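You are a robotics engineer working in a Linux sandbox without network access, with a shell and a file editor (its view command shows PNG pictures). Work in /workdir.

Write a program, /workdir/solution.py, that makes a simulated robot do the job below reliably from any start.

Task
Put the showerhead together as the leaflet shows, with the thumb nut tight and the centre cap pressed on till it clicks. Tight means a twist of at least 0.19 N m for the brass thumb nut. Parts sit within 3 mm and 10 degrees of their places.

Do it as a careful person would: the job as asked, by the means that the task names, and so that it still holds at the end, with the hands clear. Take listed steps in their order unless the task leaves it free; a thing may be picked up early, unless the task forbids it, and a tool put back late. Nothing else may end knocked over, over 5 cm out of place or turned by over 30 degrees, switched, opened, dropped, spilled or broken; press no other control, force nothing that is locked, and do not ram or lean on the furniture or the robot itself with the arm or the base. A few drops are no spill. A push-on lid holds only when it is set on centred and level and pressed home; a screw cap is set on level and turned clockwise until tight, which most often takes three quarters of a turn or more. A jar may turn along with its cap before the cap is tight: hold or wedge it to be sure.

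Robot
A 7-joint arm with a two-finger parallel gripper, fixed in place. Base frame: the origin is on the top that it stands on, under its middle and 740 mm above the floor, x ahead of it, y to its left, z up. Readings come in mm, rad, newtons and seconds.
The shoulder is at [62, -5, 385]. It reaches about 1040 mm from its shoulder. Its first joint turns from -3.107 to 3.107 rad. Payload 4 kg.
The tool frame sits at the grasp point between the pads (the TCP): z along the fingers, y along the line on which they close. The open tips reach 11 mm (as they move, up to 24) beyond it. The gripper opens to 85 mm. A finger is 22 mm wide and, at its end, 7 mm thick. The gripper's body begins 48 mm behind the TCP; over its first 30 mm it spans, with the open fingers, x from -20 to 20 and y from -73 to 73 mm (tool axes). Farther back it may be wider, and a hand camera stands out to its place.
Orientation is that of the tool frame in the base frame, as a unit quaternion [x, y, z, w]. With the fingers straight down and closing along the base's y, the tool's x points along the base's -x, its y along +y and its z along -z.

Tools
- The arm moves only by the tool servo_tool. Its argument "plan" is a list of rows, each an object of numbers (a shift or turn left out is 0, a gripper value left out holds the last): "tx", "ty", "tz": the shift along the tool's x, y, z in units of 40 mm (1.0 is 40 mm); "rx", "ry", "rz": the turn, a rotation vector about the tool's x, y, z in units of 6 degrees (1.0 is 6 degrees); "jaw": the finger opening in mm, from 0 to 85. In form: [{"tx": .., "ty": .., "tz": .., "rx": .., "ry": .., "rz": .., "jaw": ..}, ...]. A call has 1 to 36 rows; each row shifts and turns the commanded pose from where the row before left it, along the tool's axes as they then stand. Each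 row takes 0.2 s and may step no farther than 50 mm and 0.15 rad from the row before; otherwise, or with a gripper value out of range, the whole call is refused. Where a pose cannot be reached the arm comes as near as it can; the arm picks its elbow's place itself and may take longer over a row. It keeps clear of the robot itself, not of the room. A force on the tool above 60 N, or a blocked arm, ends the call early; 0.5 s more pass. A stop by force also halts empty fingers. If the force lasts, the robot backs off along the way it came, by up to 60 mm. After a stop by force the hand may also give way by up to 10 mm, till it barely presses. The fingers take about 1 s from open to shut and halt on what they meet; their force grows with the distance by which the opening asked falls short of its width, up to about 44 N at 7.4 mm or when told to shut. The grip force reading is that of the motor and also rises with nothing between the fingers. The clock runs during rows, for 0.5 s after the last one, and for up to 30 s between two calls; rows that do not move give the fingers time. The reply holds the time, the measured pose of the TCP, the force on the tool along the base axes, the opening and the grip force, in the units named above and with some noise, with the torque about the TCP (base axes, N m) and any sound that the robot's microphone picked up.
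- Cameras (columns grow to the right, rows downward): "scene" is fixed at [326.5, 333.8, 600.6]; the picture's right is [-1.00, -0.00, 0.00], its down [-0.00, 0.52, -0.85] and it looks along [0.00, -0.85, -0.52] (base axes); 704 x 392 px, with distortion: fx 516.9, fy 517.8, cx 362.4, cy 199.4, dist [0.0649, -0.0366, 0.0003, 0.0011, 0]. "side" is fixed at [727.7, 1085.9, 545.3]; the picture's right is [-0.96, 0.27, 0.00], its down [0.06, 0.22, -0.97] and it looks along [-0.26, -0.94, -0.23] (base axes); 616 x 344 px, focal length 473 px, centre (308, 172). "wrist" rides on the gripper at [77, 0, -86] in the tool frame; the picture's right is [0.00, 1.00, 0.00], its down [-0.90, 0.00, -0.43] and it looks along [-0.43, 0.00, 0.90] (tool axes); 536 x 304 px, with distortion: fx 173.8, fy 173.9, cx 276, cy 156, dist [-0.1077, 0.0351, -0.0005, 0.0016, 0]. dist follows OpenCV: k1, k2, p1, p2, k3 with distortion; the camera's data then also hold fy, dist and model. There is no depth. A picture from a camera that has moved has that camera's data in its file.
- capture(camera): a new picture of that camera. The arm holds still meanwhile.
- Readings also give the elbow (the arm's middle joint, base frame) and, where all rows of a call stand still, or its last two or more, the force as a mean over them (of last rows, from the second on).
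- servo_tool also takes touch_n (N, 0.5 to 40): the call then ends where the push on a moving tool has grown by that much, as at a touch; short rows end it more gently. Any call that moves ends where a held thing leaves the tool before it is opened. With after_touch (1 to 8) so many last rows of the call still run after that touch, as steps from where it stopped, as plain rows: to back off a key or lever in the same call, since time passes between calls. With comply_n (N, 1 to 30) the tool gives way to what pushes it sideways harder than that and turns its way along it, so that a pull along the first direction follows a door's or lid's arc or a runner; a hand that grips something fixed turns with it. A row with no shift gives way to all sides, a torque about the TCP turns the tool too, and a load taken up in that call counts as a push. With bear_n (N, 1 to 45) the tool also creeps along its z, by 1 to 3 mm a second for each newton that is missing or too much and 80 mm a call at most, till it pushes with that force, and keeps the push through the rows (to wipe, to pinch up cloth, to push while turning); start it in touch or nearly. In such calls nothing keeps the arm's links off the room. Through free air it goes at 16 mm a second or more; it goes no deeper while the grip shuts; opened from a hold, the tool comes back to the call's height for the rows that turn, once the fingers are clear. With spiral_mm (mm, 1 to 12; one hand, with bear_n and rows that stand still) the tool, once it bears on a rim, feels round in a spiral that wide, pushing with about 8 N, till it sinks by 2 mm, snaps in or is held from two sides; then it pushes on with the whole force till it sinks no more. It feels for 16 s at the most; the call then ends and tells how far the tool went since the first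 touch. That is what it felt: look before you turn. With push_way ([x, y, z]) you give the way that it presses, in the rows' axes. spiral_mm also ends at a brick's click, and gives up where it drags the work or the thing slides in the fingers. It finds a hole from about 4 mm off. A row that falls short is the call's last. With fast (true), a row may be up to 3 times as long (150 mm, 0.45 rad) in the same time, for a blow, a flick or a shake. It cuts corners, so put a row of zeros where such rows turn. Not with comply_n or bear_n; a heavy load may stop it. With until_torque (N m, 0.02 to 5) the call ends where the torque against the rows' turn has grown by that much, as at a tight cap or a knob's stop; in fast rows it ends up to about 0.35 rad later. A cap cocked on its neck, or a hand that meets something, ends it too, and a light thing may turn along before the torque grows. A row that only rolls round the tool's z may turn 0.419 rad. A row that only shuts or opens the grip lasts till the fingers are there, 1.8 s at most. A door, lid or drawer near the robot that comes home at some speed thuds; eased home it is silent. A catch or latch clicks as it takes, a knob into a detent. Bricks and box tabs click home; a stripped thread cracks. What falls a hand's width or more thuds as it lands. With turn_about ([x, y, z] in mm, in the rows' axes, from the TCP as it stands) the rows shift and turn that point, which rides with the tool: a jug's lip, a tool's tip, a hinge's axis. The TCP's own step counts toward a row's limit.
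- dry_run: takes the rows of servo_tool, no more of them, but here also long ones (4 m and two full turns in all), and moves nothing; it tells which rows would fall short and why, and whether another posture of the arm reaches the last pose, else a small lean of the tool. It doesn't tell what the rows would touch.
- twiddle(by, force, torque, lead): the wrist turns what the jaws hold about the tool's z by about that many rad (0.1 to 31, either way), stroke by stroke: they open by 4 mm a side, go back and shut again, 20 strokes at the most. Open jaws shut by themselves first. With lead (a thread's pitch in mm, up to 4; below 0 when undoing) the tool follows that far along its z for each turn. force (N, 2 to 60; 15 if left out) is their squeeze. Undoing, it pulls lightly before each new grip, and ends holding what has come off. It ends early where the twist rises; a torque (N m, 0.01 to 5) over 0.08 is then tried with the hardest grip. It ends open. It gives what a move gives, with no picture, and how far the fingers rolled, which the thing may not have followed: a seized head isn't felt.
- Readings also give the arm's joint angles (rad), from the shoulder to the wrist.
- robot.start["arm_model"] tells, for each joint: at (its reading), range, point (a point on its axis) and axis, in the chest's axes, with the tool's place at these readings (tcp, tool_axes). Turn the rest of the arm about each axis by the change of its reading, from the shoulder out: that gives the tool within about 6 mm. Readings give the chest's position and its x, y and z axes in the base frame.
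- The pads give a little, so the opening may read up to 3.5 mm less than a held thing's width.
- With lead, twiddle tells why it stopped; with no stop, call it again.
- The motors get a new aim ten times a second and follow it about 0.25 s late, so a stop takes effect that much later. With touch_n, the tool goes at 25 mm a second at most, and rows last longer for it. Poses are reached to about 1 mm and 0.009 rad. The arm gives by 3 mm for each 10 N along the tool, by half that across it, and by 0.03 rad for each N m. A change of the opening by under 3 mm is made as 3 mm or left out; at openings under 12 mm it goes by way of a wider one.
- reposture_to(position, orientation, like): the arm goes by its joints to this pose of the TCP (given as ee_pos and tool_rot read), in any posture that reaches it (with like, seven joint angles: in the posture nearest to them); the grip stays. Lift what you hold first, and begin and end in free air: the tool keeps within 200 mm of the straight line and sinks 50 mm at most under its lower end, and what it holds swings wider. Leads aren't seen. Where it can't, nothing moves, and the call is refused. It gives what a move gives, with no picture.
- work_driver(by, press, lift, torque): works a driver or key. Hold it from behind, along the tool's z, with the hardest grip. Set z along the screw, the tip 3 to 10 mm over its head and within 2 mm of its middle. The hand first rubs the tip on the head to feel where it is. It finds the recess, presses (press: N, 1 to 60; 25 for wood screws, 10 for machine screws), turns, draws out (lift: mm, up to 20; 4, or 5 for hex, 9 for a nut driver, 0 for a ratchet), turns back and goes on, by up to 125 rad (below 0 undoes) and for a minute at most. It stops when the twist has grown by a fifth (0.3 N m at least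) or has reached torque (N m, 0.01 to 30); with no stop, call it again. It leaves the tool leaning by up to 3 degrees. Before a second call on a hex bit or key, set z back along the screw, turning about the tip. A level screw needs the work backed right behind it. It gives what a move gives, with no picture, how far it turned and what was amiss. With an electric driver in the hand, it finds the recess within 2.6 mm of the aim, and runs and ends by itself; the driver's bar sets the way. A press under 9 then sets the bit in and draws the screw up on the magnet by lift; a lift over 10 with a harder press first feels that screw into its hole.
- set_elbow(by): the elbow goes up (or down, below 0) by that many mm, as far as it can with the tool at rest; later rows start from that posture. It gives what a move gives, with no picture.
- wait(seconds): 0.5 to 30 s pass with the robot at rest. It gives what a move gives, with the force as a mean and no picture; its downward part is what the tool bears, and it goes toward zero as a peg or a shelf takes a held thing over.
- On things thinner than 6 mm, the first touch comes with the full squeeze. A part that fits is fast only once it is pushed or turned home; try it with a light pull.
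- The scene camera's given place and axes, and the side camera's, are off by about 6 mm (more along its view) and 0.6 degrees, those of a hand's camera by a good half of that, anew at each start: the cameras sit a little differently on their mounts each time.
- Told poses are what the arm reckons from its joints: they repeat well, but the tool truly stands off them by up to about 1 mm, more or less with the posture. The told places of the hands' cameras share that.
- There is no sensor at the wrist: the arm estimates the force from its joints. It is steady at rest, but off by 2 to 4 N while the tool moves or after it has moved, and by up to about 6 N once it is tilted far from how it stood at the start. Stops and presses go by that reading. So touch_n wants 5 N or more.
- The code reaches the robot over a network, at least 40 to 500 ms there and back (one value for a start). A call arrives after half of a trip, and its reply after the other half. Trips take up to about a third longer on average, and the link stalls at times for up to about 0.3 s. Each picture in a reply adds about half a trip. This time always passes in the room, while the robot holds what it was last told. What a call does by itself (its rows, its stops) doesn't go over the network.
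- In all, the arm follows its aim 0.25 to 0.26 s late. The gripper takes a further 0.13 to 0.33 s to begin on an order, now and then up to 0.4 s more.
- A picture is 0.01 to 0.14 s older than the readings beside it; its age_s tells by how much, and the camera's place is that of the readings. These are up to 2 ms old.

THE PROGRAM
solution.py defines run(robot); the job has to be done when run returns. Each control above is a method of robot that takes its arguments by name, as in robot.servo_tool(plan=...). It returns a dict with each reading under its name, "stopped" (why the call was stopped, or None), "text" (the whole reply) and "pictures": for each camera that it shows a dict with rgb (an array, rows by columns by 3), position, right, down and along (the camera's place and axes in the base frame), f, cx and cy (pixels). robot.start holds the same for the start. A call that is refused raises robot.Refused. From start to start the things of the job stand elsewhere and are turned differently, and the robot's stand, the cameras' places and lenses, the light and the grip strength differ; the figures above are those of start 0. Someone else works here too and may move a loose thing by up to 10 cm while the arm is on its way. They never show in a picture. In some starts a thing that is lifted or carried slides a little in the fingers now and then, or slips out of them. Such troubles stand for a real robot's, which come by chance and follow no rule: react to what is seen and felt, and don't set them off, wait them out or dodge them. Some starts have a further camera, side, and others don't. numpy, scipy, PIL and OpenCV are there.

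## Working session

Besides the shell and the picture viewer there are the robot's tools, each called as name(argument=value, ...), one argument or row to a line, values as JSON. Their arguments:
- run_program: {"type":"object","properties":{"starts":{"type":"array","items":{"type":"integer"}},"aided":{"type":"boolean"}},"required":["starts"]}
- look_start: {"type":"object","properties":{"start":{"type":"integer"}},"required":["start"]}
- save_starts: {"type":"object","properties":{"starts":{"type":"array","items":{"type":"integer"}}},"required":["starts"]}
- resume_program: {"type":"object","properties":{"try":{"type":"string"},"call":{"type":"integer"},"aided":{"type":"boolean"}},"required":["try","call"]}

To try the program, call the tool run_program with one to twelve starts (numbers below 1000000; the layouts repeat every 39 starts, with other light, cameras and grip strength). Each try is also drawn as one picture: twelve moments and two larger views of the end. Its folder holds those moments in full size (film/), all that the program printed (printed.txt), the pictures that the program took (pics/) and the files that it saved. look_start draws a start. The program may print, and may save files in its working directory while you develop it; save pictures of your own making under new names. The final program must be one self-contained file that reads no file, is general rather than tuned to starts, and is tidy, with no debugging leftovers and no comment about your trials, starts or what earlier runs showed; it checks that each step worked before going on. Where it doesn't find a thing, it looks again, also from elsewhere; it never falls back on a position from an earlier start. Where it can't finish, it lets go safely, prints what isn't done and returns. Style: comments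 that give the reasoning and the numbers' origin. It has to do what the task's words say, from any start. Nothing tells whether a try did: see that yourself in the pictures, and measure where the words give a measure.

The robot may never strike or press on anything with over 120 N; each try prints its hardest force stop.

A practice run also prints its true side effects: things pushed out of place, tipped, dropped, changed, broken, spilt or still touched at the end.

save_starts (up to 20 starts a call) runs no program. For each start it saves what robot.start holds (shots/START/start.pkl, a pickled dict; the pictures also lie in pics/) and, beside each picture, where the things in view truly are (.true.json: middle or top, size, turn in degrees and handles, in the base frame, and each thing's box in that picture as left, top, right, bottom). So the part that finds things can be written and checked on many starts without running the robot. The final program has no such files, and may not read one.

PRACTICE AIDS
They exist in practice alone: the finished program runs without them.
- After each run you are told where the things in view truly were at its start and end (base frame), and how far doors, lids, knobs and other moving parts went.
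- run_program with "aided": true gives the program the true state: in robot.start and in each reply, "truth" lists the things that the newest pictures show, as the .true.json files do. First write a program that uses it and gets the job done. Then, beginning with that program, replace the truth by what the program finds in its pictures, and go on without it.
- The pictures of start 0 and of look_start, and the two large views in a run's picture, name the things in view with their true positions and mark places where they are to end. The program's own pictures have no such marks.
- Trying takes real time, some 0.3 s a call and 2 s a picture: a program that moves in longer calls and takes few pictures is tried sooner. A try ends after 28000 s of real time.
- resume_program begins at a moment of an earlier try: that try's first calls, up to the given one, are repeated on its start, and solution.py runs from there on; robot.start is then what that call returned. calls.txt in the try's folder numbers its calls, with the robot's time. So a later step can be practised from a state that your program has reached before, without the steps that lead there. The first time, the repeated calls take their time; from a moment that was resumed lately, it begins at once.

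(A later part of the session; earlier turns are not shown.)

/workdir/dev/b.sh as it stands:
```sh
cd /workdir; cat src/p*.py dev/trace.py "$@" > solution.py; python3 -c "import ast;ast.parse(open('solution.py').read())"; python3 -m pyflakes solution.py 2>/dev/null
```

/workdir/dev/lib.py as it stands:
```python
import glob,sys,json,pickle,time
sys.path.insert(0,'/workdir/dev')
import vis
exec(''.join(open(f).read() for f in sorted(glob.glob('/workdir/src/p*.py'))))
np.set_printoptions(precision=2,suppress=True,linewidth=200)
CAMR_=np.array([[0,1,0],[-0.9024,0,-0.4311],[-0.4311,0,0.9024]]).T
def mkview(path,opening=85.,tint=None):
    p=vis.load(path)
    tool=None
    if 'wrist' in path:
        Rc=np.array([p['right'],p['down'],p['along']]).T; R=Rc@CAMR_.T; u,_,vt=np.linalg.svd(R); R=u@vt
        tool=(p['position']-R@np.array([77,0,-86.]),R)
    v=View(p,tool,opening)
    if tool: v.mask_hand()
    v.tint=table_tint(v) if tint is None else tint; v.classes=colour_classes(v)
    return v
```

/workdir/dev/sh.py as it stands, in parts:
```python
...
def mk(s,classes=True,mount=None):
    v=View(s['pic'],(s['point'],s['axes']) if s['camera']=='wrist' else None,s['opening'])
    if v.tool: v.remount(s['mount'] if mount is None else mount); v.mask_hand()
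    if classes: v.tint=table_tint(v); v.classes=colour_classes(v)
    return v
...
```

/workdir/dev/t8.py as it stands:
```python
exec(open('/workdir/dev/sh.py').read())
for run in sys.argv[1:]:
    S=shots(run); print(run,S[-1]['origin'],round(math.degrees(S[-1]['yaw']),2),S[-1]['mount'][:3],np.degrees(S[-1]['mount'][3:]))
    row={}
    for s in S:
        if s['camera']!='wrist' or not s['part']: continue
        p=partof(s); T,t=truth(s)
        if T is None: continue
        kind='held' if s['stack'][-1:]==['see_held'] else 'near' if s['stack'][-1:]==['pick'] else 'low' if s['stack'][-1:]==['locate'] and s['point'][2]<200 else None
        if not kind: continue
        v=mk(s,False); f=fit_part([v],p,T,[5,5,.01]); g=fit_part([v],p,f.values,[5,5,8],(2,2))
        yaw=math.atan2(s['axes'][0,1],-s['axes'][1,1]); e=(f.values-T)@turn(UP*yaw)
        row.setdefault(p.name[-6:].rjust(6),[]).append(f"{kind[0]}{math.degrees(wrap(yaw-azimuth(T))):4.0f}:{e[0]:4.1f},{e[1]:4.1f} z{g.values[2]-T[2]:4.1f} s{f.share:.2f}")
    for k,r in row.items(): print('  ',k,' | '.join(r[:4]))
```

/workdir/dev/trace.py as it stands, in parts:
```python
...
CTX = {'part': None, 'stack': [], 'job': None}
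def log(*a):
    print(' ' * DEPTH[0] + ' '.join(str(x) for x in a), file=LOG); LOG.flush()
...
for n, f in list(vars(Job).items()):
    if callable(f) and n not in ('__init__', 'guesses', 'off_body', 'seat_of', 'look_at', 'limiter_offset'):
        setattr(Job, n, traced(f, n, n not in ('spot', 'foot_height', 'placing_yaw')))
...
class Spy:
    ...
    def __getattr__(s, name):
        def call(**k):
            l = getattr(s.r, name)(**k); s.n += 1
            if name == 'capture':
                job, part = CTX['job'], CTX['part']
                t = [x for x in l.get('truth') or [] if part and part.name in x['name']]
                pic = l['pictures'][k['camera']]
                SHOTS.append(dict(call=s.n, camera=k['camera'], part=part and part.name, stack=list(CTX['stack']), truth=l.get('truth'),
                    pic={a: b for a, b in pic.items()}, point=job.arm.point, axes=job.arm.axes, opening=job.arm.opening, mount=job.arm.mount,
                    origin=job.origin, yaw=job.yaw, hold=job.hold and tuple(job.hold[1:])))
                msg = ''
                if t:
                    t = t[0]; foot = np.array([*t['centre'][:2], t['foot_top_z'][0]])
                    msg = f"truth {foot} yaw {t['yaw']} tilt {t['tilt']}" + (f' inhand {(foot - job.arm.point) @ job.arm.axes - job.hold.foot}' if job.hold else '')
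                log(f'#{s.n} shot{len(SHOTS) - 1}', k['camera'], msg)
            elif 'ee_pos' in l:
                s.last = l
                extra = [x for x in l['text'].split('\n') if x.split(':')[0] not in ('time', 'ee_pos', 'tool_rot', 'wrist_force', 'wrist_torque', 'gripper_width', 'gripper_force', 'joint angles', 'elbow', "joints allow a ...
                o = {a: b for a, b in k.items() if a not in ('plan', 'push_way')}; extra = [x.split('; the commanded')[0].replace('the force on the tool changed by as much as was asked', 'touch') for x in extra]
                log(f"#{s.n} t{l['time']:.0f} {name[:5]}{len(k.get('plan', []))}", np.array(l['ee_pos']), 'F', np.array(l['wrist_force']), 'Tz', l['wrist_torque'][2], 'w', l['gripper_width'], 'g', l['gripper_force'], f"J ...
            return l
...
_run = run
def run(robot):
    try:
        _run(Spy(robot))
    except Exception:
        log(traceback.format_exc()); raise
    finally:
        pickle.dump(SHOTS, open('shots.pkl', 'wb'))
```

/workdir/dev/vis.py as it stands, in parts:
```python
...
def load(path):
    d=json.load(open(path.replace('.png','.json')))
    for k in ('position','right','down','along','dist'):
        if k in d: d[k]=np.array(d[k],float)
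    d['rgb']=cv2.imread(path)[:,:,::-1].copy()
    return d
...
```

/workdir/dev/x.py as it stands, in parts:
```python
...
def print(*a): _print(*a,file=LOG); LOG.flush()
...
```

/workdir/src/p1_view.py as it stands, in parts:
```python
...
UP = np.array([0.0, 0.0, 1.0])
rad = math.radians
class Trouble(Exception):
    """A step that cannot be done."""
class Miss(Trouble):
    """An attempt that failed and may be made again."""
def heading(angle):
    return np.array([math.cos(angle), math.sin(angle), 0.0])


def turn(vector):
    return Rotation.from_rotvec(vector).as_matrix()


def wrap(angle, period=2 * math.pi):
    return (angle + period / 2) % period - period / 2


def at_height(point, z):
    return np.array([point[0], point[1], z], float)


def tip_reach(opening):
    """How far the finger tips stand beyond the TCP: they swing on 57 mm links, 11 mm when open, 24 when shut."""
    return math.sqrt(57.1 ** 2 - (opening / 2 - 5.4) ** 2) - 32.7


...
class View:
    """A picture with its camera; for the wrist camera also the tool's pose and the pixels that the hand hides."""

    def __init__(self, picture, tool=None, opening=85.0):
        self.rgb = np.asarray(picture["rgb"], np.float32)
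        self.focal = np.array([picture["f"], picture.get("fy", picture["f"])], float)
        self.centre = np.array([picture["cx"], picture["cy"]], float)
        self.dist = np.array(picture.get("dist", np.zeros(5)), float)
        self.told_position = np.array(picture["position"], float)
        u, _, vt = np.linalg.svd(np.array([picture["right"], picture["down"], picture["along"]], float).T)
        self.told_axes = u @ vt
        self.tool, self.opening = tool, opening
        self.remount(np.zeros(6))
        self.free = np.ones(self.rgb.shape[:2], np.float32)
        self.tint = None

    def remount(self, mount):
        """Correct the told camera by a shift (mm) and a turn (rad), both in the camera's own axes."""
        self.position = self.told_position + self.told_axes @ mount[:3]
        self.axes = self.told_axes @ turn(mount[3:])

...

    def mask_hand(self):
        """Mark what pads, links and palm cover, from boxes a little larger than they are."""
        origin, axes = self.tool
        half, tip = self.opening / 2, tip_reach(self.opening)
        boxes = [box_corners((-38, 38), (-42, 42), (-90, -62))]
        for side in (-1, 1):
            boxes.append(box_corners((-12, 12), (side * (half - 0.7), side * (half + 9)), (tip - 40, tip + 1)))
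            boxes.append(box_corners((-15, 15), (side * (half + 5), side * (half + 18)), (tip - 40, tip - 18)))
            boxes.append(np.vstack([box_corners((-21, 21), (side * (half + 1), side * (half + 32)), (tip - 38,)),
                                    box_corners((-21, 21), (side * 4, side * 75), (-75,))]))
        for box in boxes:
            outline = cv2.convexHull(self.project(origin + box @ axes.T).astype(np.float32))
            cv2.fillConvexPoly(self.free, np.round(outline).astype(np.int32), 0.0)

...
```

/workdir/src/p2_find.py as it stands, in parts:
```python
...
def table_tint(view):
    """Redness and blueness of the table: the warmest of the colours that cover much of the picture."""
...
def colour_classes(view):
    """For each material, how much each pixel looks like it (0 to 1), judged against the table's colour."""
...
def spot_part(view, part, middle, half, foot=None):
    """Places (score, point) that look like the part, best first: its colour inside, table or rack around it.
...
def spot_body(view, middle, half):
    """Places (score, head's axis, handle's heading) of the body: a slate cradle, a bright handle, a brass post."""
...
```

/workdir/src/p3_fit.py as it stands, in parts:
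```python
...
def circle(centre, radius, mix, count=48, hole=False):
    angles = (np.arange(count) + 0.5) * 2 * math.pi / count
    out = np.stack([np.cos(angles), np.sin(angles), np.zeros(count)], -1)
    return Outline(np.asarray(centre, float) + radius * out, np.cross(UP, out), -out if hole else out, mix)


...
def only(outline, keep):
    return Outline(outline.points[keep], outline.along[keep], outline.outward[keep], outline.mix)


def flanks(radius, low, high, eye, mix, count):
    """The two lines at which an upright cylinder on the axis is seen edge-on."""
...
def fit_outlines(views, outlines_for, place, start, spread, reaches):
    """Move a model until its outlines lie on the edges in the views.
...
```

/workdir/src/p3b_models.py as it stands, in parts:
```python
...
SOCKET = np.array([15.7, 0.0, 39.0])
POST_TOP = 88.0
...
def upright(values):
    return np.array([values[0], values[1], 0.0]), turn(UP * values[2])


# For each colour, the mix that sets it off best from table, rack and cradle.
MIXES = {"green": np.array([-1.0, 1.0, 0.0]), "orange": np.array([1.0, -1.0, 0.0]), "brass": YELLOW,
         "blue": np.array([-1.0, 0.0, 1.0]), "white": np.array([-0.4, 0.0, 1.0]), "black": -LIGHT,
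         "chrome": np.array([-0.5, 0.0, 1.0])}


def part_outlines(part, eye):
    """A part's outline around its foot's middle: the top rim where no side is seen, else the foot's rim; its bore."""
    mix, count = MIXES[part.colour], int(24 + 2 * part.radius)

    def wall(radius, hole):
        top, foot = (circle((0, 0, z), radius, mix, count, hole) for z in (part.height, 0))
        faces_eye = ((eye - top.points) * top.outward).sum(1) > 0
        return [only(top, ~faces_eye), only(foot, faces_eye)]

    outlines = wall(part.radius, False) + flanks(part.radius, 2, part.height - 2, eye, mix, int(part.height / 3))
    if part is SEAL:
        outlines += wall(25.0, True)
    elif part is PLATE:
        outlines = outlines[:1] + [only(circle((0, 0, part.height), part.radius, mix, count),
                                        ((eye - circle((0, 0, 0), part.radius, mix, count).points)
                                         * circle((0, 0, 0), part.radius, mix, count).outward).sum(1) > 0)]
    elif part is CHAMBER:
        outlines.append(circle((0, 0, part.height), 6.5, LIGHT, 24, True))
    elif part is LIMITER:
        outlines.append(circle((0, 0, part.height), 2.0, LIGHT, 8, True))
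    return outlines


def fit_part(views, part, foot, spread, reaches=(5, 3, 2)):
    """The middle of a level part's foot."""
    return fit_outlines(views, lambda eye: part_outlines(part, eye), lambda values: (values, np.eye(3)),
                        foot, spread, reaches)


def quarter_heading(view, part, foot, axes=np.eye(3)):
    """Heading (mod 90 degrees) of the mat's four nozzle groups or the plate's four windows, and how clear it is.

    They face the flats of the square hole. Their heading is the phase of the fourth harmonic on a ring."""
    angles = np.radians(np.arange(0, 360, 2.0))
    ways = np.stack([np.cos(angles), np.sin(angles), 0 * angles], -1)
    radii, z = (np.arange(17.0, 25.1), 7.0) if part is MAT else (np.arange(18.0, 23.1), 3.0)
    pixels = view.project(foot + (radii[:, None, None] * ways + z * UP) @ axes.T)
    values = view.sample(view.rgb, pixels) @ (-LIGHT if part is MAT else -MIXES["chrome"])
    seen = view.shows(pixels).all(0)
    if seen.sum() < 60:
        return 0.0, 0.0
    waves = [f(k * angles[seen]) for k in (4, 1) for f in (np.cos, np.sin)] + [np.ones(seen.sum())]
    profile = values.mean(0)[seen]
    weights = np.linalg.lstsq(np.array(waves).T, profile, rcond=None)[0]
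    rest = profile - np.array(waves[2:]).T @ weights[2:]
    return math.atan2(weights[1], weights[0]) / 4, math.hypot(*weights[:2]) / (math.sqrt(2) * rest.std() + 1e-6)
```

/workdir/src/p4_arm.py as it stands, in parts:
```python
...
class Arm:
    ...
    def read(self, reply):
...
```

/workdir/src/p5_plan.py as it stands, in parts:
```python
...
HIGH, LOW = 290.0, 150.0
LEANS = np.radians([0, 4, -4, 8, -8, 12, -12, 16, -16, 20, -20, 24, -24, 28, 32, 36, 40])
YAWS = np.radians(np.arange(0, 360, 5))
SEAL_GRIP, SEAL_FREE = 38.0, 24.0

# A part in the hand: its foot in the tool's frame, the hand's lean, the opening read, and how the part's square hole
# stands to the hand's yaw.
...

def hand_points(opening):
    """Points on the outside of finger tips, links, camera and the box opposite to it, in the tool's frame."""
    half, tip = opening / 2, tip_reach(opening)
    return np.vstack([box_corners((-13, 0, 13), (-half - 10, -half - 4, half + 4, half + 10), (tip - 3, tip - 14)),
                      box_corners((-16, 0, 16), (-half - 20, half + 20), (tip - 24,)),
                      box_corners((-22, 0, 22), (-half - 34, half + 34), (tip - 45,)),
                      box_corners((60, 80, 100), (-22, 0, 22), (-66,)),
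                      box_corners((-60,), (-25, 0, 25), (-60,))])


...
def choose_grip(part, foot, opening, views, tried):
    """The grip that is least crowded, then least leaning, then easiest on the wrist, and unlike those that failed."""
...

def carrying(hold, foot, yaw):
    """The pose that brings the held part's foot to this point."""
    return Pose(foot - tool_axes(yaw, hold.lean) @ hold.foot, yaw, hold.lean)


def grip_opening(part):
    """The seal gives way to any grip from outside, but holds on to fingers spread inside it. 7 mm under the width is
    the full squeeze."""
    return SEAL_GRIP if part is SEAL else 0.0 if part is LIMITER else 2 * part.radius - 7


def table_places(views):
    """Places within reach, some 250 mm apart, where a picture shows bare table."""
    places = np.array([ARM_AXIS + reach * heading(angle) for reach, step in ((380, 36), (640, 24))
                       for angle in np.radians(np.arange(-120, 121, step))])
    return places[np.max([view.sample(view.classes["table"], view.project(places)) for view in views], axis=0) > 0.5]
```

```bash
cd /workdir && grep -rhoE "stopped in row [0-9]+: .*" runs/0*/printed.txt | sed -E 's/row [0-9]+/row N/' | cut -c1-220 | sort | uniq -c | sort -rn | head -8; grep -n "mat" -A14 runs/020_start0/log.txt | grep -E " g [1-9]" | head -3 | cut -c1-150;  grep -E "w 5[5-8]\.[0-9] g [1-9]" runs/019_start4/log.txt | sed -E 's/ +/ /g' | cut -c1-110 | awk 'NR%5==1'
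python3 - <<'E'
exec(open('/workdir/dev/lib.py').read())
d=[]
for i in range(39):
    st=pickle.load(open(f'shots/{i}/start.pkl','rb')); p=st['pictures']['wrist']; A=Rotation.from_quat(st['tool_rot']).as_matrix()
    C=A.T@np.array([p['right'],p['down'],p['along']]).T
    d.append(np.r_[np.linalg.norm((np.array(p['position'])-st['ee_pos'])-A@CAMERA),np.degrees(Rotation.from_matrix(C@CAMR_.T).as_rotvec()),p['f'],p['rgb'].shape[1]])
d=np.array(d); print(d.min(0),d.max(0))
E
```

```text
      1 stopped in row N: the force on the tool passed its limit at 60 N (the readings are from after the stop); the commanded pose is now the measured one
 #151 t222 servo3 [ 412.9 -306.8 27.6] F [ 1. 0.9 -0.4] Tz 0.2 w 58.0 g 27.5 J3 -0.35 J7 -0.54 e613 
 #158 t230 servo1 [ 318. -458.6 122. ] F [ 3.7 -0.1 -0.4] Tz 0.2 w 57.5 g 21.5 J3 -0.43 J7 -0.36 e649 
 #163 t236 servo1 [ 318.3 -457.8 80.7] F [2.7 0.9 1.3] Tz 0.21 w 57.5 g 21.1 J3 -0.38 J7 -0.38 e626 
 #190 t277 servo6 [ 390. -457.5 113.6] F [-0.5 -1.2 -2.3] Tz 0.27 w 57.5 g 21.5 J3 -0.20 J7 -1.14 e650 
 #196 t282 servo1 [ 318.5 -455.6 114.2] F [ 2.2 -2.1 0.3] Tz 0.11 w 57.5 g 21.6 J3 -0.18 J7 -1.06 e672 
 #201 t289 servo1 [ 318.9 -455.4 94. ] F [ 0.2 -1.1 -0.6] Tz 0.24 w 57.5 g 21.6 J3 -0.16 J7 -1.08 e660 
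 #231 t333 servo8 [ 377. -417.6 113.5] F [ 1.7 -0.2 1.7] Tz 0.06 w 57.3 g 21.2 J3 0.02 J7 -0.97 e690 
 #237 t340 servo7 [ 316.2 -453.4 89.4] F [ 0.5 -0.6 -0.1] Tz 0.13 w 56.8 g 20.4 J3 0.04 J7 -0.86 e675 {'touch_
[  0.6   -0.14  -0.07  -0.07 173.8  536.  ] [  1.53   0.08   0.16   0.12 173.8  536.  ]
```

```bash
cd /workdir && python3 - <<'E'
s=open('src/p3b_models.py').read()
a=s.index("# For each colour, the mix")
b=s.index("def quarter_heading")
s=s[:a]+'''# For each colour, the mix that sets it off best from table, rack and cradle.
MIXES = {"green": np.array([-1.0, 1.0, 0.0]), "orange": np.array([1.0, -1.0, 0.0]), "brass": YELLOW,
         "blue": np.array([-1.0, 0.0, 1.0]), "white": np.array([-0.4, 0.0, 1.0]), "black": -LIGHT,
         "chrome": np.array([-0.5, 0.0, 1.0])}
BORES = {LIMITER: 1.75, CHAMBER: 6.4, NUT: 4.0}


def wall(radius, height, eye, mix, hole=False):
    """Where a round wall ends in the picture: at its top rim where the wall is hidden, else at its foot."""
    top, foot = (circle((0, 0, z), radius, mix, int(24 + 2 * radius), hole) for z in (height, 0))
    faces_eye = ((eye - top.points) * top.outward).sum(1) > 0
    return [only(top, ~faces_eye), only(foot, faces_eye)]


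def silhouette(part, eye):
    mix = MIXES[part.colour]
    outlines = wall(part.radius, part.height, eye, mix)
    if part.height > 6:
        outlines += flanks(part.radius, 2, part.height - 2, eye, mix, int(part.height / 3))
    return outlines + (wall(25.0, part.height, eye, mix, hole=True) if part is SEAL else [])


def sharp_outlines(part, eye):
    """The edges that shadows and reflections shift least. The plate mirrors light and dark things alike, and the sides
    of the dull-coloured parts fade into their own shadows, so that only their top rims and bores can be trusted."""
    if part in (SEAL, ROTOR, MAT):
        return silhouette(part, eye)
    if part is PLATE:
        return wall(part.radius, part.height, eye, None)
    outlines = [circle((0, 0, part.height), part.radius, None, int(24 + 2 * part.radius))]
    return outlines + ([circle((0, 0, part.height), BORES[part], LIGHT, 24, hole=True)] if part in BORES else [])


def fit_part(view, part, foot, spread=(5, 5, 0.01), coarse=(5, 3)):
    """The middle of a level part's foot: roughly by its colour, then by its sharp edges."""
    def place(values):
        return values, np.eye(3)

    foot = fit_outlines([view], lambda eye: silhouette(part, eye), place, foot, spread, coarse).values
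    return fit_outlines([view], lambda eye: sharp_outlines(part, eye), place, foot, spread, (2.5, 1.5))


'''+s[b:]
open('src/p3b_models.py','w').write(s)
E
cat > src/p4_arm.py <<'E'


# A hand pose: the TCP, the heading of the camera's side of the hand, and how far the fingers lean towards it.
# The lean turns about the line on which the fingers close, so the pads stay upright and a held part level.
Pose = namedtuple("Pose", "point yaw lean")
SHOULDER = np.array([60.0, 0.0, 385.0])
STILL = [{"tx": 0.0}]
# The wrist camera's told place and axes (right, down, along) in the tool's frame.
CAMERA = np.array([77.0, 0.0, -86.0])
CAMERA_AXES = np.array([[0.0, 1.0, 0.0], [-0.9024, 0.0, -0.4311], [-0.4311, 0.0, 0.9024]]).T


def tool_axes(yaw, lean):
    return turn(UP * yaw) @ np.diag([1.0, -1.0, -1.0]) @ turn([0.0, lean, 0.0])


def azimuth(point):
    return math.atan2(point[1] - ARM_AXIS[1], point[0] - ARM_AXIS[0])


def raised(pose, by):
    return pose._replace(point=pose.point + by * UP)


def wrist_of(pose):
    return pose.point - 310 * (math.sin(pose.lean) * heading(pose.yaw) - math.cos(pose.lean) * UP)


def wrist_turn(pose):
    """About what the last joint reads at this pose: 0 with the camera on the far side of the hand."""
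    return wrap(pose.yaw - azimuth(wrist_of(pose)))


def reachable(pose):
    """The wrist can be 243 to 735 mm from the shoulder and turn 175 degrees each way; near those ends it is clumsy."""
    return 275 < np.linalg.norm(wrist_of(pose) - SHOULDER) < 718 and abs(wrist_turn(pose)) < rad(140)


class Arm:
    """Moves the hand between poses and keeps track of the commanded pose, the aim, from which all rows count.

    The TCP's readings and the wrist camera's told place differ by a steady shift of about a millimetre, which is more
    than the play of the parts on the post. That skew is averaged over the pictures and added to the readings."""

    def __init__(self, robot):
        self.robot = robot
        self.mount, self.skew, self.pictures, self.reports = np.zeros(6), np.zeros(3), 0, ""
        self.read(robot.start)
        self.take_aim()

    def read(self, reply):
        self.reply, self.joints = reply, reply["joint angles"]
        self.point = np.array(reply["ee_pos"], float) + self.skew
        self.axes = Rotation.from_quat(reply["tool_rot"]).as_matrix()
        self.opening = float(reply["gripper_width"])
        self.reports += reply["text"]

    def reported(self, *words):
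        """Whether a reply since the last grip has told of one of these."""
        return any(word in self.reports for word in words)

    def take_aim(self):
        """After a stop the arm is commanded to be where it stands."""
        yaw = math.atan2(self.axes[0, 1], -self.axes[1, 1])
        self.aim, self.aim_axes = Pose(self.point, yaw, math.asin(self.axes[:, 2] @ heading(yaw))), self.axes

    def shift_aim(self, by):
        self.aim = self.aim._replace(point=self.aim.point + by)

    def rows(self, goal, step):
        """Rows in a straight line to the goal. The yaw goes the way round that keeps the last joint off its ends."""
        start = self.aim
        swing = wrap(azimuth(wrist_of(goal)) - azimuth(wrist_of(start)))
        spin = wrap(goal.yaw - start.yaw)
        if abs(spin - swing) > rad(20):
            spin = wrap(self.joints[6] + spin - swing) - self.joints[6] + swing
        angle = math.hypot(spin, goal.lean - start.lean)
        count = max(1, math.ceil(max(np.linalg.norm(goal.point - start.point) / step, angle / 0.13)))
        rows, point, axes = [], start.point, self.aim_axes
        for share in np.arange(1, count + 1) / count:
            next_point = start.point + share * (goal.point - start.point)
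            next_axes = tool_axes(start.yaw + share * spin, start.lean + share * (goal.lean - start.lean))
            shift = axes.T @ (next_point - point) / 40
            twist = Rotation.from_matrix(axes.T @ next_axes).as_rotvec() / rad(6)
            rows.append(dict(zip(("tx", "ty", "tz", "rx", "ry", "rz"), map(float, [*shift, *twist]))))
            point, axes = next_point, next_axes
        return rows

    def servo(self, rows, **options):
        """Run the rows; True if they ran to their end."""
        for first in range(0, len(rows), 36):
            self.read(self.robot.servo_tool(plan=rows[first:first + 36], **options))
            if self.reply["stopped"]:
                self.take_aim()
                return False
        return True

    def go(self, goal, step=40.0, jaw=None, **options):
        rows = self.rows(goal, step)
        if jaw is not None:
            rows[0]["jaw"] = float(jaw)
        if not self.servo(rows, **options):
            return False
        self.aim, self.aim_axes = goal, tool_axes(goal.yaw, goal.lean)
        return True

    def move(self, goal, step=40.0, jaw=None):
        """A move through free air. Where it ends tells where the aim truly is: a small miss is half due to chance, a
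        large one means that the aim was lost track of, and the move is made again."""
        for _ in range(3):
            if not self.go(goal, step, jaw):
                raise Miss(f"the arm was stopped ({self.reply['stopped']})")
            askew = Rotation.from_matrix(self.axes.T @ self.aim_axes).magnitude()
            if np.linalg.norm(self.point - goal.point) < 2.5 and askew < 0.02:
                self.shift_aim((self.point - goal.point) / 2)
                return
            self.servo(STILL * 2)
            self.take_aim()
        raise Miss("the arm does not reach its pose")

    def rise(self, z):
        if self.aim.point[2] < z - 5:
            self.move(self.aim._replace(point=at_height(self.aim.point, z)), step=30)

    def travel(self, goal, z, jaw=None, step=40.0):
        """Up to height z if lower, across to above the goal, and to the goal."""
        self.rise(z)
        if goal.point[2] < z - 5:
            self.move(goal._replace(point=at_height(goal.point, z)), step, jaw)
        self.move(goal, step, jaw)

    def sink(self, goal, push=8.0, step=4.0):
        """Down to a pose below the hand (True), or until the push has grown by so many newtons (False)."""
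        start = self.aim
        if self.go(goal, step, touch_n=push):
            return True
        if "touch" in self.reply["stopped"] or "as was asked" in self.reply["stopped"]:
            # A touch leaves the aim on its line, which is known better than the readings of a hand that is held up.
            share = np.clip((start.point[2] - self.point[2]) / (start.point[2] - goal.point[2]), 0, 1)
            self.aim = goal._replace(point=start.point + share * (goal.point - start.point))
            self.aim_axes = tool_axes(goal.yaw, goal.lean)
        return False

    def roll(self, angle, step=0.4, **options):
        """Turn about the tool's axis, clockwise from above."""
        count = math.ceil(abs(angle) / step)
        if not self.servo([{"rz": angle / count / rad(6)}] * count, **options):
            return False
        self.aim = self.aim._replace(yaw=self.aim.yaw - angle)
        self.aim_axes = self.aim_axes @ turn(UP * angle)
        return True

    def set_jaw(self, opening):
        self.servo([{"jaw": float(opening)}] + STILL * 2)

    def unfold(self):
        """Bent over backwards, or with its upper arm twisted, the arm runs into the ends of its joints. It is then put
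        in the plain posture, with the elbow up, at a height where even a dip of 50 mm clears the leaflet."""
        if self.joints[1] < 0 or abs(self.joints[2]) > 1.4:
            self.rise(360.0)
            yaw = azimuth(self.point)
            self.read(self.robot.reposture_to(
                position=(ARM_AXIS + 450 * heading(yaw) + 360 * UP).tolist(), like=[yaw, 0.4, 0.0, 1.55, 0.0, 1.2, 0.0],
                orientation=Rotation.from_matrix(tool_axes(yaw, 0.0)).as_quat().tolist()))
            self.take_aim()

    def look(self, camera="wrist"):
        return self.view_of(self.robot.capture(camera=camera)["pictures"][camera], camera)

    def view_of(self, picture, camera):
        view = View(picture)
        if camera == "wrist":
            axes = view.told_axes @ CAMERA_AXES.T
            view.tool = (view.told_position - axes @ CAMERA, axes)
            view.remount(self.mount)
            view.mask_hand(self.opening)
            self.pictures += 1
            change = (view.tool[0] - self.point) / self.pictures
            self.skew, self.point = self.skew + change, self.point + change
            self.shift_aim(change)
        view.tint = table_tint(view)
        view.classes = colour_classes(view)
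        return view
E
python3 - <<'E'
import re
s=open('/workdir/src/p1_view.py').read()
s=s.replace("def __init__(self, picture, tool=None, opening=85.0):","def __init__(self, picture):")
s=s.replace("        self.tool, self.opening = tool, opening\n","")
s=s.replace("        self.tint = None\n","        self.tool, self.tint, self.classes = None, None, None\n")
s=s.replace("def mask_hand(self):","def mask_hand(self, opening):").replace("half, tip = self.opening / 2, tip_reach(self.opening)","half, tip = opening / 2, tip_reach(opening)")
open('/workdir/src/p1_view.py','w').write(s)
for f in ('dev/sh.py','dev/lib.py'):
    s=open('/workdir/'+f).read()
    s=s.replace("v=View(s['pic'],(s['point'],s['axes']) if s['camera']=='wrist' else None,s['opening'])","v=View(s['pic']); v.tool=(s['point'],s['axes']) if s['camera']=='wrist' else None").replace("else mount); v.mask_hand()","else mount); v.mask_hand(s['opening'])")
    s=s.replace("v=View(p,tool,opening)","v=View(p); v.tool=tool").replace("if tool: v.mask_hand()","if tool: v.mask_hand(opening)")
    open('/workdir/'+f,'w').write(s)
s=open('/workdir/src/p5_plan.py').read()
a=s.index("# A part in the hand"); b=s.index("def hand_points")
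s=s[:a]+'''# A part in the hand: its foot in the tool's frame, where a picture put that foot, the opening read, how the part's
# square hole stands to the hand's yaw, and the pose at which it was taken.
Hold = namedtuple("Hold", "part foot seen width quarter taken")


def viewpoint(target, z, slants):
    """A pose at height z from which the camera looks at the target as steeply as it can, with the line of sight between
    these two angles to the tool's axis. The picture ends at 16 degrees, and the fingers begin at -35."""
    yaw = azimuth(target)
    for lean in LEANS:
        camera = tool_axes(yaw, lean) @ CAMERA
        sight = np.clip(0.0, lean + rad(slants[0]), lean + rad(slants[1]))
        ahead = camera @ heading(yaw) + (z + camera[2] - target[2]) * math.tan(sight)
        pose = Pose(at_height(target - ahead * heading(yaw), z), yaw, lean)
        if reachable(pose):
            return pose
    return None


def tips_at(point, yaw, lean, opening):
    """The pose that puts the point midway between the finger tips."""
    return Pose(point - tip_reach(opening) * tool_axes(yaw, lean)[:, 2], yaw, lean)


def grip_pose(part, foot, yaw, lean):
    """A leaning finger ends in a slanting edge, 22 mm long. Its low corner has to clear the table, so a part that lies
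    there is taken nearer to that corner. The limiter is taken 3.5 mm further from it than the edge's middle, since its
    socket is too near the post for a finger on that side."""
    slope, half = abs(math.tan(lean)), 11 * math.cos(lean)
    if part is LIMITER:
        lowest, span = part.depth, half + 3.5
    else:
        lowest = 0.8 - foot[2]
        span = float(np.clip((part.depth + 1 - lowest) / max(slope, 1e-6), 5.0, half))
    depth = max(part.depth, lowest + span * slope) + (half - span) * slope
    tips = foot + (half - span) * (1 if lean > 0 else -1) * heading(yaw) + depth * UP
    return tips_at(tips, yaw, lean, SEAL_GRIP if part is SEAL else 2 * part.radius)


'''+s[b:]
a=s.index("def carrying"); b=s.index("def table_places")
s=s[:a]+'''def carrying(hold, foot, yaw):
    """The pose that brings the held part's foot to this point."""
    return Pose(foot - tool_axes(yaw, hold.taken.lean) @ hold.foot, yaw, hold.taken.lean)


def free_opening(part):
    return SEAL_FREE if part is SEAL else 2 * part.radius + 13


'''+s[b:]
s=s.replace("SEAL_GRIP, SEAL_FREE = 38.0, 24.0","# The seal gives way to any grip from outside, but holds on to fingers that are spread inside it.\nSEAL_GRIP, SEAL_FREE = 38.0, 24.0")
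open('/workdir/src/p5_plan.py','w').write(s)
E
cat > src/p6_job.py <<'E'


# Poses for measuring the camera's mount: turn from the azimuth (degrees), distance back from the post and height (mm).
CALIBRATION = ((0, 60, 130), (-90, 60, 130), (-90, 0, 130), (0, 0, 130), (90, 0, 130), (90, 60, 130))
# Where a part that catches is tried next: mm along and across the hand's yaw, and degrees of twist. The play is about
# 0.7 mm and 5 degrees each way. The fingers centre a part across the hand, so it is mostly off along it.
HOPS = ((0, 0, 0), (1.2, 0, 0), (-1.2, 0, 0), (0, 0, 6), (0, 0, -6), (0, 1, 0), (0, -1, 0), (2.4, 0, 0), (-2.4, 0, 0),
        (1, 0, 6), (-1, 0, 6), (1, 0, -6), (-1, 0, -6), (3.6, 0, 0), (-3.6, 0, 0))
THREAD_START = 79.1
OVER_POST = 130.0


class Job:
    def __init__(self, robot):
        self.arm = Arm(robot)
        self.cameras = [name for name in robot.start["pictures"] if name != "wrist"]
        self.overviews = [self.arm.view_of(picture, name) for name, picture in robot.start["pictures"].items()]
        self.origin, self.yaw = None, None
        self.hold = None
        self.last_seen = {}

    # ---- Finding things

    def look_at(self, target, z, slants):
        pose = viewpoint(target, z, slants)
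        if pose is None:
            return None
        self.arm.travel(pose, z, jaw=85)
        return self.arm.look()

    def survey(self, target):
        self.arm.unfold()
        return self.look_at(target, HIGH, (-15, -15))

    def look_down(self, target):
        return self.look_at(target, LOW, (-20, 3))

    def guesses(self, spot, first=()):
        """Places worth a look: where spot(view) points in the pictures at hand, then in new ones, then all over the
        table, with more pictures from the fixed cameras, for which the arm may have been in the way."""
        visited = list(first)

        def best_of(views):
            places = []
            for found in sorted((found for view in views for found in spot(view)), key=lambda found: -found[0]):
                if len(places) < 2 and all(np.linalg.norm((found[1] - place)[:2]) > 70 for place in visited):
                    places.append(found[1])
                    visited.append(found[1])
            return places

        yield from first
        yield from best_of(self.overviews)
        yield from best_of([self.arm.look(name) for name in self.cameras])
        for number, place in enumerate(table_places(self.overviews)):
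            yield place
            if number % 3 == 0:
                yield from best_of([self.arm.look(name) for name in self.cameras])

    def find_body(self):
        """Find the body, and on its cradle measure how the wrist camera sits on its mount."""
        for guess in self.guesses(lambda view: spot_body(view, ARM_AXIS, 950)):
            view = self.survey(guess)
            for _, point, yaw in spot_body(view, guess, 400) if view else []:
                fit = fit_outlines([view], cradle_outlines, upright, [*point[:2], yaw], [30, 30, 0.2], [10, 6, 3, 2])
                if fit.share > 0.6 and self.calibrate(view, fit.values):
                    self.overviews.append(view)
                    return
        raise Trouble("the body was not found")

    def calibrate(self, first, values):
        """The cradle stands still while the hand turns over it, so a fit to all views also gives the camera's mount."""
        post, views = at_height(values, 0.0), [first]
        for degrees, back, z in CALIBRATION:
            yaw = azimuth(post) + rad(degrees)
            self.arm.travel(Pose(at_height(post - back * heading(yaw), z), yaw, 0.0), z)
            views.append(self.arm.look())

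        def place(values):
            for view in views:
                view.remount(values[3:])
            return upright(values)

        fit = fit_outlines(views, body_outlines, place, [*values, *np.zeros(6)],
                           [10, 10, 0.1, 3, 3, 4, 0.006, 0.006, 0.006], [7, 5, 3, 2, 2])
        if fit.share < 0.7:
            return False
        self.origin, self.yaw, self.arm.mount = at_height(fit.values, 0.0), fit.values[2], fit.values[3:]
        return True

    def off_body(self, point):
        """How far a point is from the line that runs from the post to the handle's end."""
        offset, along = at_height(point, 0.0) - self.origin, heading(self.yaw)
        return float(np.linalg.norm(offset - np.clip(offset @ along, 0, 235) * along))

    def spot(self, view, part, middle, half):
        return [found for found in spot_part(view, part, middle, half) if self.off_body(found[1]) > 20]

    def locate(self, part):
        """The middle of the part's foot, and the views of it. It is measured from straight above, where neither its
        height nor the blur of its outline shifts it."""
        first = [self.last_seen[part]] if part in self.last_seen else []
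        for guess in self.guesses(lambda view: self.spot(view, part, ARM_AXIS, 950), first):
            high = self.survey(guess)
            for _, point in self.spot(high, part, guess, 290)[:2] if high else []:
                for _ in range(3):
                    low = self.look_down(point)
                    found = self.spot(low, part, point, 150) if low else []
                    if not found:
                        break
                    if np.linalg.norm((found[0][1] - point)[:2]) > 25:
                        point = found[0][1]
                        continue
                    fit = max((fit_part(low, part, at_height(found[0][1], z), (10, 10, 0.01)) for z in {0.0, part.rest}),
                              key=lambda fit: fit.share - fit.error)
                    if fit.share > 0.6:
                        self.last_seen[part] = fit.values
                        self.overviews[len(self.cameras) + 2:] = [high]
                        return fit.values, [high, low]
                    break
        raise Trouble(f"the {part.name} was not found")

    # ---- Taking a part

    def fetch(self, part, tried):
        """Find the part, see from close by that it is still there, and take it."""
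        foot, views = self.locate(part)
        pose = choose_grip(part, foot, free_opening(part), views, tried)
        self.arm.travel(raised(pose, 45), LOW, jaw=free_opening(part))
        view = self.arm.look()
        fit = fit_part(view, part, foot)
        if fit.share < 0.4 or np.linalg.norm(fit.values - foot) > 3:
            raise Miss(f"the {part.name} is no longer where it was")
        tried.append(pose.yaw)
        self.grip(part, foot, pose, quarter_heading(view, part, foot)[0] if part in (MAT, PLATE) else 0.0)

    def grip(self, part, foot, pose, quarter):
        arm = self.arm
        arm.move(raised(pose, part.height + 8), step=15)
        if not arm.sink(pose, step=5) and arm.point[2] > pose.point[2] + 2:
            raise Miss(f"the fingers met something at the {part.name}")
        if abs(arm.point[2] - pose.point[2]) > 0.7:
            arm.go(raised(arm.aim, 0.7 * (pose.point[2] - arm.point[2])))
        arm.reports = ""
        arm.set_jaw(SEAL_GRIP if part is SEAL else 0.0)
        held = (foot - arm.point) @ arm.axes * [1, 0, 1]
        self.hold = Hold(part, held, held, arm.opening, quarter - pose.yaw, pose)
        if part is not SEAL and abs(arm.opening - 2 * part.radius) > 3.5:
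            self.release()
            raise Miss(f"the {part.name} is not between the fingers")
        self.hold = self.hold._replace(seen=self.see_held()[0])

    def see_held(self):
        """Where a picture puts the held part's foot in the tool's frame, and how well it matches."""
        view = self.arm.look()
        point, axes = view.tool
        fit = fit_part(view, self.hold.part, point + axes @ self.hold.foot, coarse=())
        return (fit.values - point) @ axes, fit.share

    def holding(self):
        arm, hold = self.arm, self.hold
        return hold is not None and abs(arm.opening - hold.width) < 3 and not arm.reported("left the tool")

    # ---- Fitting it

    def seat_of(self, part):
        return at_height(self.origin + (SOCKET[0] * heading(self.yaw) if part is LIMITER else 0.0), part.seat)

    def placing_yaw(self):
        """Of the yaws that suit the held part, the reachable one that is easiest on the wrist."""
        hold = self.hold
        if hold.part is LIMITER:
            # The wide side of the grip goes towards the handle, as far as the wrist can turn.
            outward = azimuth(self.origin)
            return outward + np.clip(wrap(self.yaw + math.pi * (hold.taken.lean > 0) - outward), -rad(168), rad(168))
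        if hold.part is SEAL:
            # The fingers stand inside the ring, to either side of the limiter.
            yaws = self.yaw + np.radians([0, 180])
        elif hold.part in (MAT, PLATE):
            yaws = self.yaw - hold.quarter + np.radians([0, 90, 180, 270])
        else:
            yaws = YAWS
        poses = [carrying(hold, self.seat_of(hold.part), yaw) for yaw in yaws]
        return min(poses, key=lambda pose: abs(wrist_turn(pose)) + 10 * (not reachable(pose))).yaw

    def bring(self):
        """Carry the held part to above its seat, with a look at it on the way."""
        arm, part = self.arm, self.hold.part
        yaw, above = self.placing_yaw(), at_height(self.seat_of(part), POST_TOP + 10)
        # Seen from the camera, the part stands out against the table 70 mm behind it: keep that off the cradle.
        stops = [above + 70 * heading(angle) for angle in YAWS[::3]]
        stop = max(stops, key=lambda point: min(self.off_body(point - 70 * heading(yaw)), 100)
                   - 0.1 * np.linalg.norm(point - arm.point) - 1000 * (not reachable(carrying(self.hold, point, yaw))))
        pose = carrying(self.hold, stop, yaw)
        arm.move(raised(arm.aim, 15), step=8)
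        arm.travel(pose, pose.point[2], step=30)
        self.check_hold()
        arm.move(carrying(self.hold, above, yaw), step=25)

    def check_hold(self):
        part = self.hold.part
        if not self.holding():
            raise Miss(f"the {part.name} slipped out")
        seen, share = self.see_held()

    def foot_height(self):
        return (self.arm.point + self.arm.axes @ self.hold.foot)[2]

    def feel_down(self, seat, yaw, near, caught=None):
        """Lower the held part towards its seat. Where it catches, lift it a little and try beside that place; where it
        then goes further and catches again, begin anew from there. Returns how far above the seat it ends."""
        arm, hold = self.arm, self.hold
        for along, across, twist in HOPS[caught is not None:]:
            if twist and hold.part not in (MAT, PLATE):
                continue
            pose = carrying(hold, seat + turn(UP * yaw) @ [along, across, 0], yaw + rad(twist))
            if caught is not None:
                arm.go(raised(arm.aim, 2.0))
            arm.go(pose._replace(point=at_height(pose.point, arm.aim.point[2])))
            arm.sink(raised(pose, -6))
            if not self.holding():
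                raise Miss(f"the {hold.part.name} slipped out")
            gap = self.foot_height() - seat[2]
            if gap < near:
                return gap
            if caught is not None and gap < caught - 2:
                return self.feel_down(seat + turn(UP * yaw) @ [along, across, 0], pose.yaw, near, gap)
            caught = gap if caught is None else caught
        return gap

    def lower(self):
        """Thread the held part down the post until it rests on its seat, and let it go."""
        part = self.hold.part
        seat = at_height(self.seat_of(part), THREAD_START if part is NUT else part.seat)
        # With limiter and seal the tips come down on the head a little before the part is home; it drops the rest.
        near = 4.5 if part in (LIMITER, SEAL) else 1.8
        if self.feel_down(seat, self.placing_yaw(), near) > 7:
            raise Miss(f"the {part.name} does not go down to its seat")
        if part is CAP:
            self.arm.sink(raised(self.arm.aim, -16), push=22.0, step=2.0)
        self.release()

    def release(self):
        arm, part = self.arm, self.hold.part
        self.hold = None
        if part is SEAL:
            # Closing fingers reach further, so the hand first makes room for that.
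            arm.go(raised(arm.aim, 1.5))
            arm.set_jaw(SEAL_FREE + 2)
        else:
            arm.set_jaw(min(arm.opening + 10, 85))
        arm.go(raised(arm.aim, 15), step=6)
        arm.rise(OVER_POST)

    def put_back(self):
        """Set a part that is still in the hand down where it was taken."""
        arm, hold = self.arm, self.hold
        if self.holding():
            arm.travel(raised(hold.taken, 15), OVER_POST + 10, step=25)
            arm.sink(raised(hold.taken, -3))
            self.release()
        elif hold:
            self.last_seen[hold.part], self.hold = at_height(arm.point, 0.0), None
        arm.rise(LOW)

    def feel_top(self, part, push=10.0):
        """Press the part home with the finger tips; returns how far its top then stands above where it belongs."""
        arm = self.arm
        top = self.seat_of(part) + part.height * UP + (6.5 * heading(self.yaw) if part is LIMITER else 0.0)
        pose = min((tips_at(top, yaw, 0.0, part.feel) for yaw in (self.yaw, self.yaw + math.pi)),
                   key=lambda pose: abs(wrap(pose.yaw - arm.aim.yaw)) + 10 * (not reachable(pose)))
        arm.travel(pose._replace(point=at_height(pose.point, OVER_POST)), OVER_POST, jaw=part.feel)
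        arm.sink(raised(pose, -12), push)
        height = arm.point[2] - tip_reach(arm.opening)
        arm.rise(OVER_POST + 5)
        return height - top[2]

    def take_again(self, part, excess):
        """Take a part that stands too high on the post, to lower it once more."""
        foot = self.seat_of(part) + excess * UP
        quarter = quarter_heading(self.look_down(foot), part, foot)[0] if part in (MAT, PLATE) else 0.0
        yaw = self.yaw + (math.pi if part is not LIMITER and math.cos(self.yaw - azimuth(foot)) < 0 else 0.0)
        pose = grip_pose(part, foot, yaw, 0.0)
        self.arm.travel(raised(pose, OVER_POST - pose.point[2]), OVER_POST, jaw=free_opening(part))
        self.grip(part, foot, pose, quarter)
        self.arm.go(raised(self.arm.aim, 4), step=4)

    def screw_down(self):
        """Run the nut down its thread in strokes, with a light grip, and tighten it with the hardest. The torque that
        the arm reads wanders by 0.2 N m in a quick stroke, so the nut counts as tight only after slow strokes."""
        arm, stroke = self.arm, rad(220)
        pose = tips_at(at_height(self.origin, NUT.seat + NUT.depth + 1.5), azimuth(self.origin) + stroke / 2, 0.0, 26.0)
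        arm.travel(pose, OVER_POST, jaw=38)
        stops = 0
        for _ in range(22):
            arm.set_jaw(0 if stops else 21)
            if abs(arm.opening - 2 * NUT.radius) > 3:
                arm.set_jaw(38)
                break
            arm.go(raised(arm.aim, -1.0))
            free = arm.roll(stroke, step=0.1 if stops else 0.4, until_torque=0.3 if stops else 0.2)
            stops = 0 if free else stops + 1
            arm.set_jaw(38)
            if stops == 3:
                break
            if free:
                arm.roll(-stroke)
            arm.move(pose)
        arm.rise(OVER_POST)
        return stops == 3

    def fit(self, part):
        """Put one part in its place, and make sure that it is there."""
        arm, tried, excess = self.arm, [], -math.inf
        for _ in range(8):
            try:
                if excess < -HOME:
                    self.fetch(part, tried)
                    self.bring()
                    self.lower()
                elif part not in (NUT, CAP):
                    self.take_again(part, excess)
                    self.lower()
            except Miss:
                over_head = self.hold and np.linalg.norm((arm.point - self.origin)[:2]) < 45
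                self.put_back()
                if not over_head:
                    continue
            tight = part is not NUT or self.screw_down()
            excess = self.feel_top(part, 25.0 if part is CAP else 10.0)
            if excess > HOME:
                excess = self.feel_top(part, 15.0)
            if abs(excess) < HOME and tight and (part is not CAP or arm.reported("snap", "click")):
                return
        raise Trouble(f"the {part.name} could not be fitted")


HOME = 2.0


def run(robot):
    job, todo = Job(robot), list(PARTS)
    try:
        job.find_body()
        while todo:
            job.fit(todo[0])
            todo.pop(0)
        print("The showerhead is put together.")
    except (Trouble, robot.Refused) as trouble:
        print(f"Stopped: {trouble}. Not fitted: {', '.join(part.name for part in todo)}.")
    try:
        job.put_back()
    except (Trouble, robot.Refused) as trouble:
        print(f"The hand could not be withdrawn: {trouble}.")
E
python3 - <<'E'
s=open('/workdir/dev/trace.py').read()
s=s.replace("'look_at', 'limiter_offset')","'look_at', 'holding', 'survey', 'look_down')")
s=s.replace("hold=job.hold and tuple(job.hold[1:])","hold=job.hold and (job.hold.foot, job.hold.seen, job.hold.taken.lean)")
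s=s.replace("f' inhand {(foot - job.arm.point) @ job.arm.axes - job.hold.foot}'","f' inhand {(foot - job.arm.point) @ job.arm.axes - job.hold.foot} skew {job.arm.skew}'")
s=s.replace("extra = [x.split('; the commanded')[0].replace('the force on the tool changed by as much as was asked', 'touch') for x in extra]","extra = [x.replace('; the commanded pose is now the measured one', '; c=m').replace('the force on the tool changed by as much as was asked', 'touch') for x in extra]")
s=s.replace("""np.array(l['ee_pos']), 'F'""","""np.array(l['ee_pos']) + (CTX['job'].arm.skew if CTX['job'] else 0), 'F'""")
s=s.replace("o = {a: b for a, b in k.items() if a not in ('plan', 'push_way')}","o = {a: b for a, b in k.items() if a not in ('plan', 'push_way', 'position', 'orientation', 'like')}")
s=s.replace("        _run(Spy(robot))\n","        spy = Spy(robot); _run(spy)\n        if CTX['job'].origin is not None:\n            job = CTX['job']; job.look_down(job.origin + 60 * UP); log('END', job.origin, job.yaw, job.arm.mount, job.arm.skew)\n")
open('/workdir/dev/trace.py','w').write(s)
E
sh dev/b.sh; sed -i 's/fit_part(\[v\],/fit_part(v,/g' dev/t8.py; sed -i 's/g=fit_part(v,p,f.values,\[5,5,8\],(2,2))/g=fit_part(v,p,f.values,[5,5,8],())/' dev/t8.py; python3 dev/t8.py runs/020_start0 runs/020_start9
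```

```text
runs/020_start0 [ 211.93 -423.56    0.  ] 190.05 [ 0.96 -2.52  1.81] [-0.08  0.28 -0.03]
   imiter l  -0:-0.2, 0.4 z-4.1 s0.95 | n   4:-3.2, 1.1 z 0.9 s0.97 | l  -0:-0.7, 0.4 z 1.0 s0.93 | n  -0:-0.3, 0.3 z 0.7 s0.97
     seal l   0:-0.6, 0.4 z-2.0 s0.92 | n -38:-0.8, 0.0 z-1.9 s0.61 | h -38:-1.0,-0.4 z-1.6 s0.51 | h  81: 0.1, 0.6 z-2.3 s0.59
    rotor l  -0:-1.0,-0.3 z 1.6 s1.00 | n  64:-0.5, 0.5 z-2.2 s0.79 | h  64:-0.0, 0.6 z-2.2 s0.60 | h  -9:-1.0,-0.0 z-2.9 s0.53
   hamber l   0:-0.3, 0.1 z-0.0 s1.00 | n -28: 0.2,-0.4 z-0.7 s0.99 | h -28: 0.4,-1.2 z-0.7 s0.92 | h   5:-0.2, 0.5 z-0.9 s0.90
   le mat l  -0:-0.5,-0.4 z-0.3 s1.00 | n   2:-0.6,-0.3 z-0.8 s0.96 | h   2: 0.1, 0.3 z-1.1 s0.77 | h -29:-0.7,-0.2 z-0.3 s0.97
    plate l  -0:-0.4,-0.1 z-0.4 s0.67 | n  -2:-0.4,-0.4 z-0.6 s0.68 | h  -2: 0.3, 0.2 z-2.1 s0.59 | h  -3:-1.0,-1.4 z-4.6 s0.37
   mb nut l  -0:-0.6, 0.2 z-8.7 s0.96 | l   0:-0.3,-0.1 z-9.0 s0.96 | n   2:-0.4, 0.2 z 1.7 s0.93 | h   2:-0.5, 0.5 z 4.8 s0.78
   re cap l   0: 0.6,-0.1 z-1.2 s1.00 | n  15: 1.7,-0.2 z-1.0 s1.00 | h  15: 2.1,-0.1 z-0.3 s0.92 | h  -3: 2.3, 0.1 z-2.1 s0.60
runs/020_start9 [ 282.92 -355.3     0.  ] 190.22 [-2.33 -1.09 -3.37] [-0.23 -0.11 -0.32]
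   imiter l  -0: 2.5,-1.0 z 1.0 s0.93 | n -67: 1.8, 1.1 z-2.4 s0.90 | h -67: 1.8, 1.2 z-4.2 s1.00 | h-118: 1.3, 1.5 z-6.0 s0.82
     seal l  -0: 1.8,-1.5 z-1.5 s0.96 | n -11: 1.8,-1.4 z-1.0 s0.85 | h -11: 1.4,-0.7 z-1.4 s0.61 | h  71:-0.4,-1.9 z-2.5 s0.70
    rotor l   0: 1.5,-0.9 z 0.7 s0.99 | n  25: 1.3,-1.4 z-3.4 s0.68 | h  25: 1.8,-1.5 z-2.0 s0.74 | h   3: 1.1,-1.7 z-1.8 s0.73
   hamber l  -1: 3.7,-1.5 z-0.1 s1.00 | n  -0: 3.0,-1.2 z-0.5 s0.99 | h   1: 3.0,-0.6 z-0.5 s0.90 | h   1: 1.4,-1.0 z-0.4 s0.88
   le mat l  -0: 1.7,-1.2 z 0.8 s1.00 | n -20: 2.0,-0.8 z-0.7 s1.00 | h -20: 0.6,-1.9 z 0.5 s0.87 | l  -0: 1.7,-1.0 z-1.1 s1.00
```

```bash
cd /workdir && cat > dev/s.py <<'E'
import sys,re,glob,os
for run in sorted(sum([glob.glob('/workdir/runs/'+a+'*') for a in sys.argv[1:]],[])):
    L=open(run+'/log.txt').read().split('\n'); print('==',os.path.basename(run),open(run+'/printed.txt').read().strip()[-150:])
    cur=None; rows=[]; stack=[]
    for l in L:
        t=l.strip()
        if l.startswith('> fit '): rows.append([t.split()[-1][:4]+':']); cur=rows[-1]; hops=0
        if cur is None:
            if t.startswith('!') or 'repos' in t: print('  ',t[:150])
            continue
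        if t.startswith('< choose_grip'): m=re.search(r',(-?\d+)\)',t); cur.append('G'+(m.group(1) if m.group(1) not in('0','-0') else ''))
        elif t.startswith('< foot_height'): cur.append('%.1f'%float(t.split()[-1]))
        elif t.startswith('< feel_top'): cur.append('top%+.1f'%float(t.split()[-1]))
        elif t.startswith('< screw_down'): cur.append('screw'+t.split()[-1][0])
        elif t.startswith('> take_again'): cur.append('AGAIN')
        elif t.startswith('> flip') or t.startswith('> stand') or t.startswith('> nudge'): cur.append(t.split()[1].upper())
        elif t.startswith('> see_held'): stack=['s']
        elif t.startswith('#') and 'inhand' in t and stack:
            v=[float(x) for x in re.search(r'inhand \[(.*?)\]',t).group(1).split()]; tilt=re.search(r'tilt (\d+)',t).group(1)
            if max(map(abs,v[::2]))>2.6 or int(tilt)>3: cur.append('inh(%.1f,%.1f,%.1f t%s)'%(*v,tilt))
            stack=[]
        elif t.startswith('!') and re.match(r'! +(fetch|bring|lower|fit|take_again|put_back|feel_top|screw_down) ',t): cur.append('!'+re.sub(r'.*(Miss|Trouble)\(.','',t)[-52:-2].replace('the ','').replace('; commanded pose is now measured one','')+'!')
        elif t.startswith('#') and 'heard' in t: cur.append('<'+re.search(r'heard: ([a-z ]*)',t).group(1)[:14]+'>')
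        elif t.startswith('#') and 'repos' in t: cur.append('REPOS')
        elif t.startswith('#') and re.search(r'shot\d+ (scene|side)',t): cur.append('c')
        if t.startswith('#') and 'left the tool' in t: cur.append('LEFT'+t.split()[0])
        if t.startswith('Traceback'): cur.append('CRASH')
    print('   '+' | '.join(' '.join(r) for r in rows))
E
```

```text
(no output)
```

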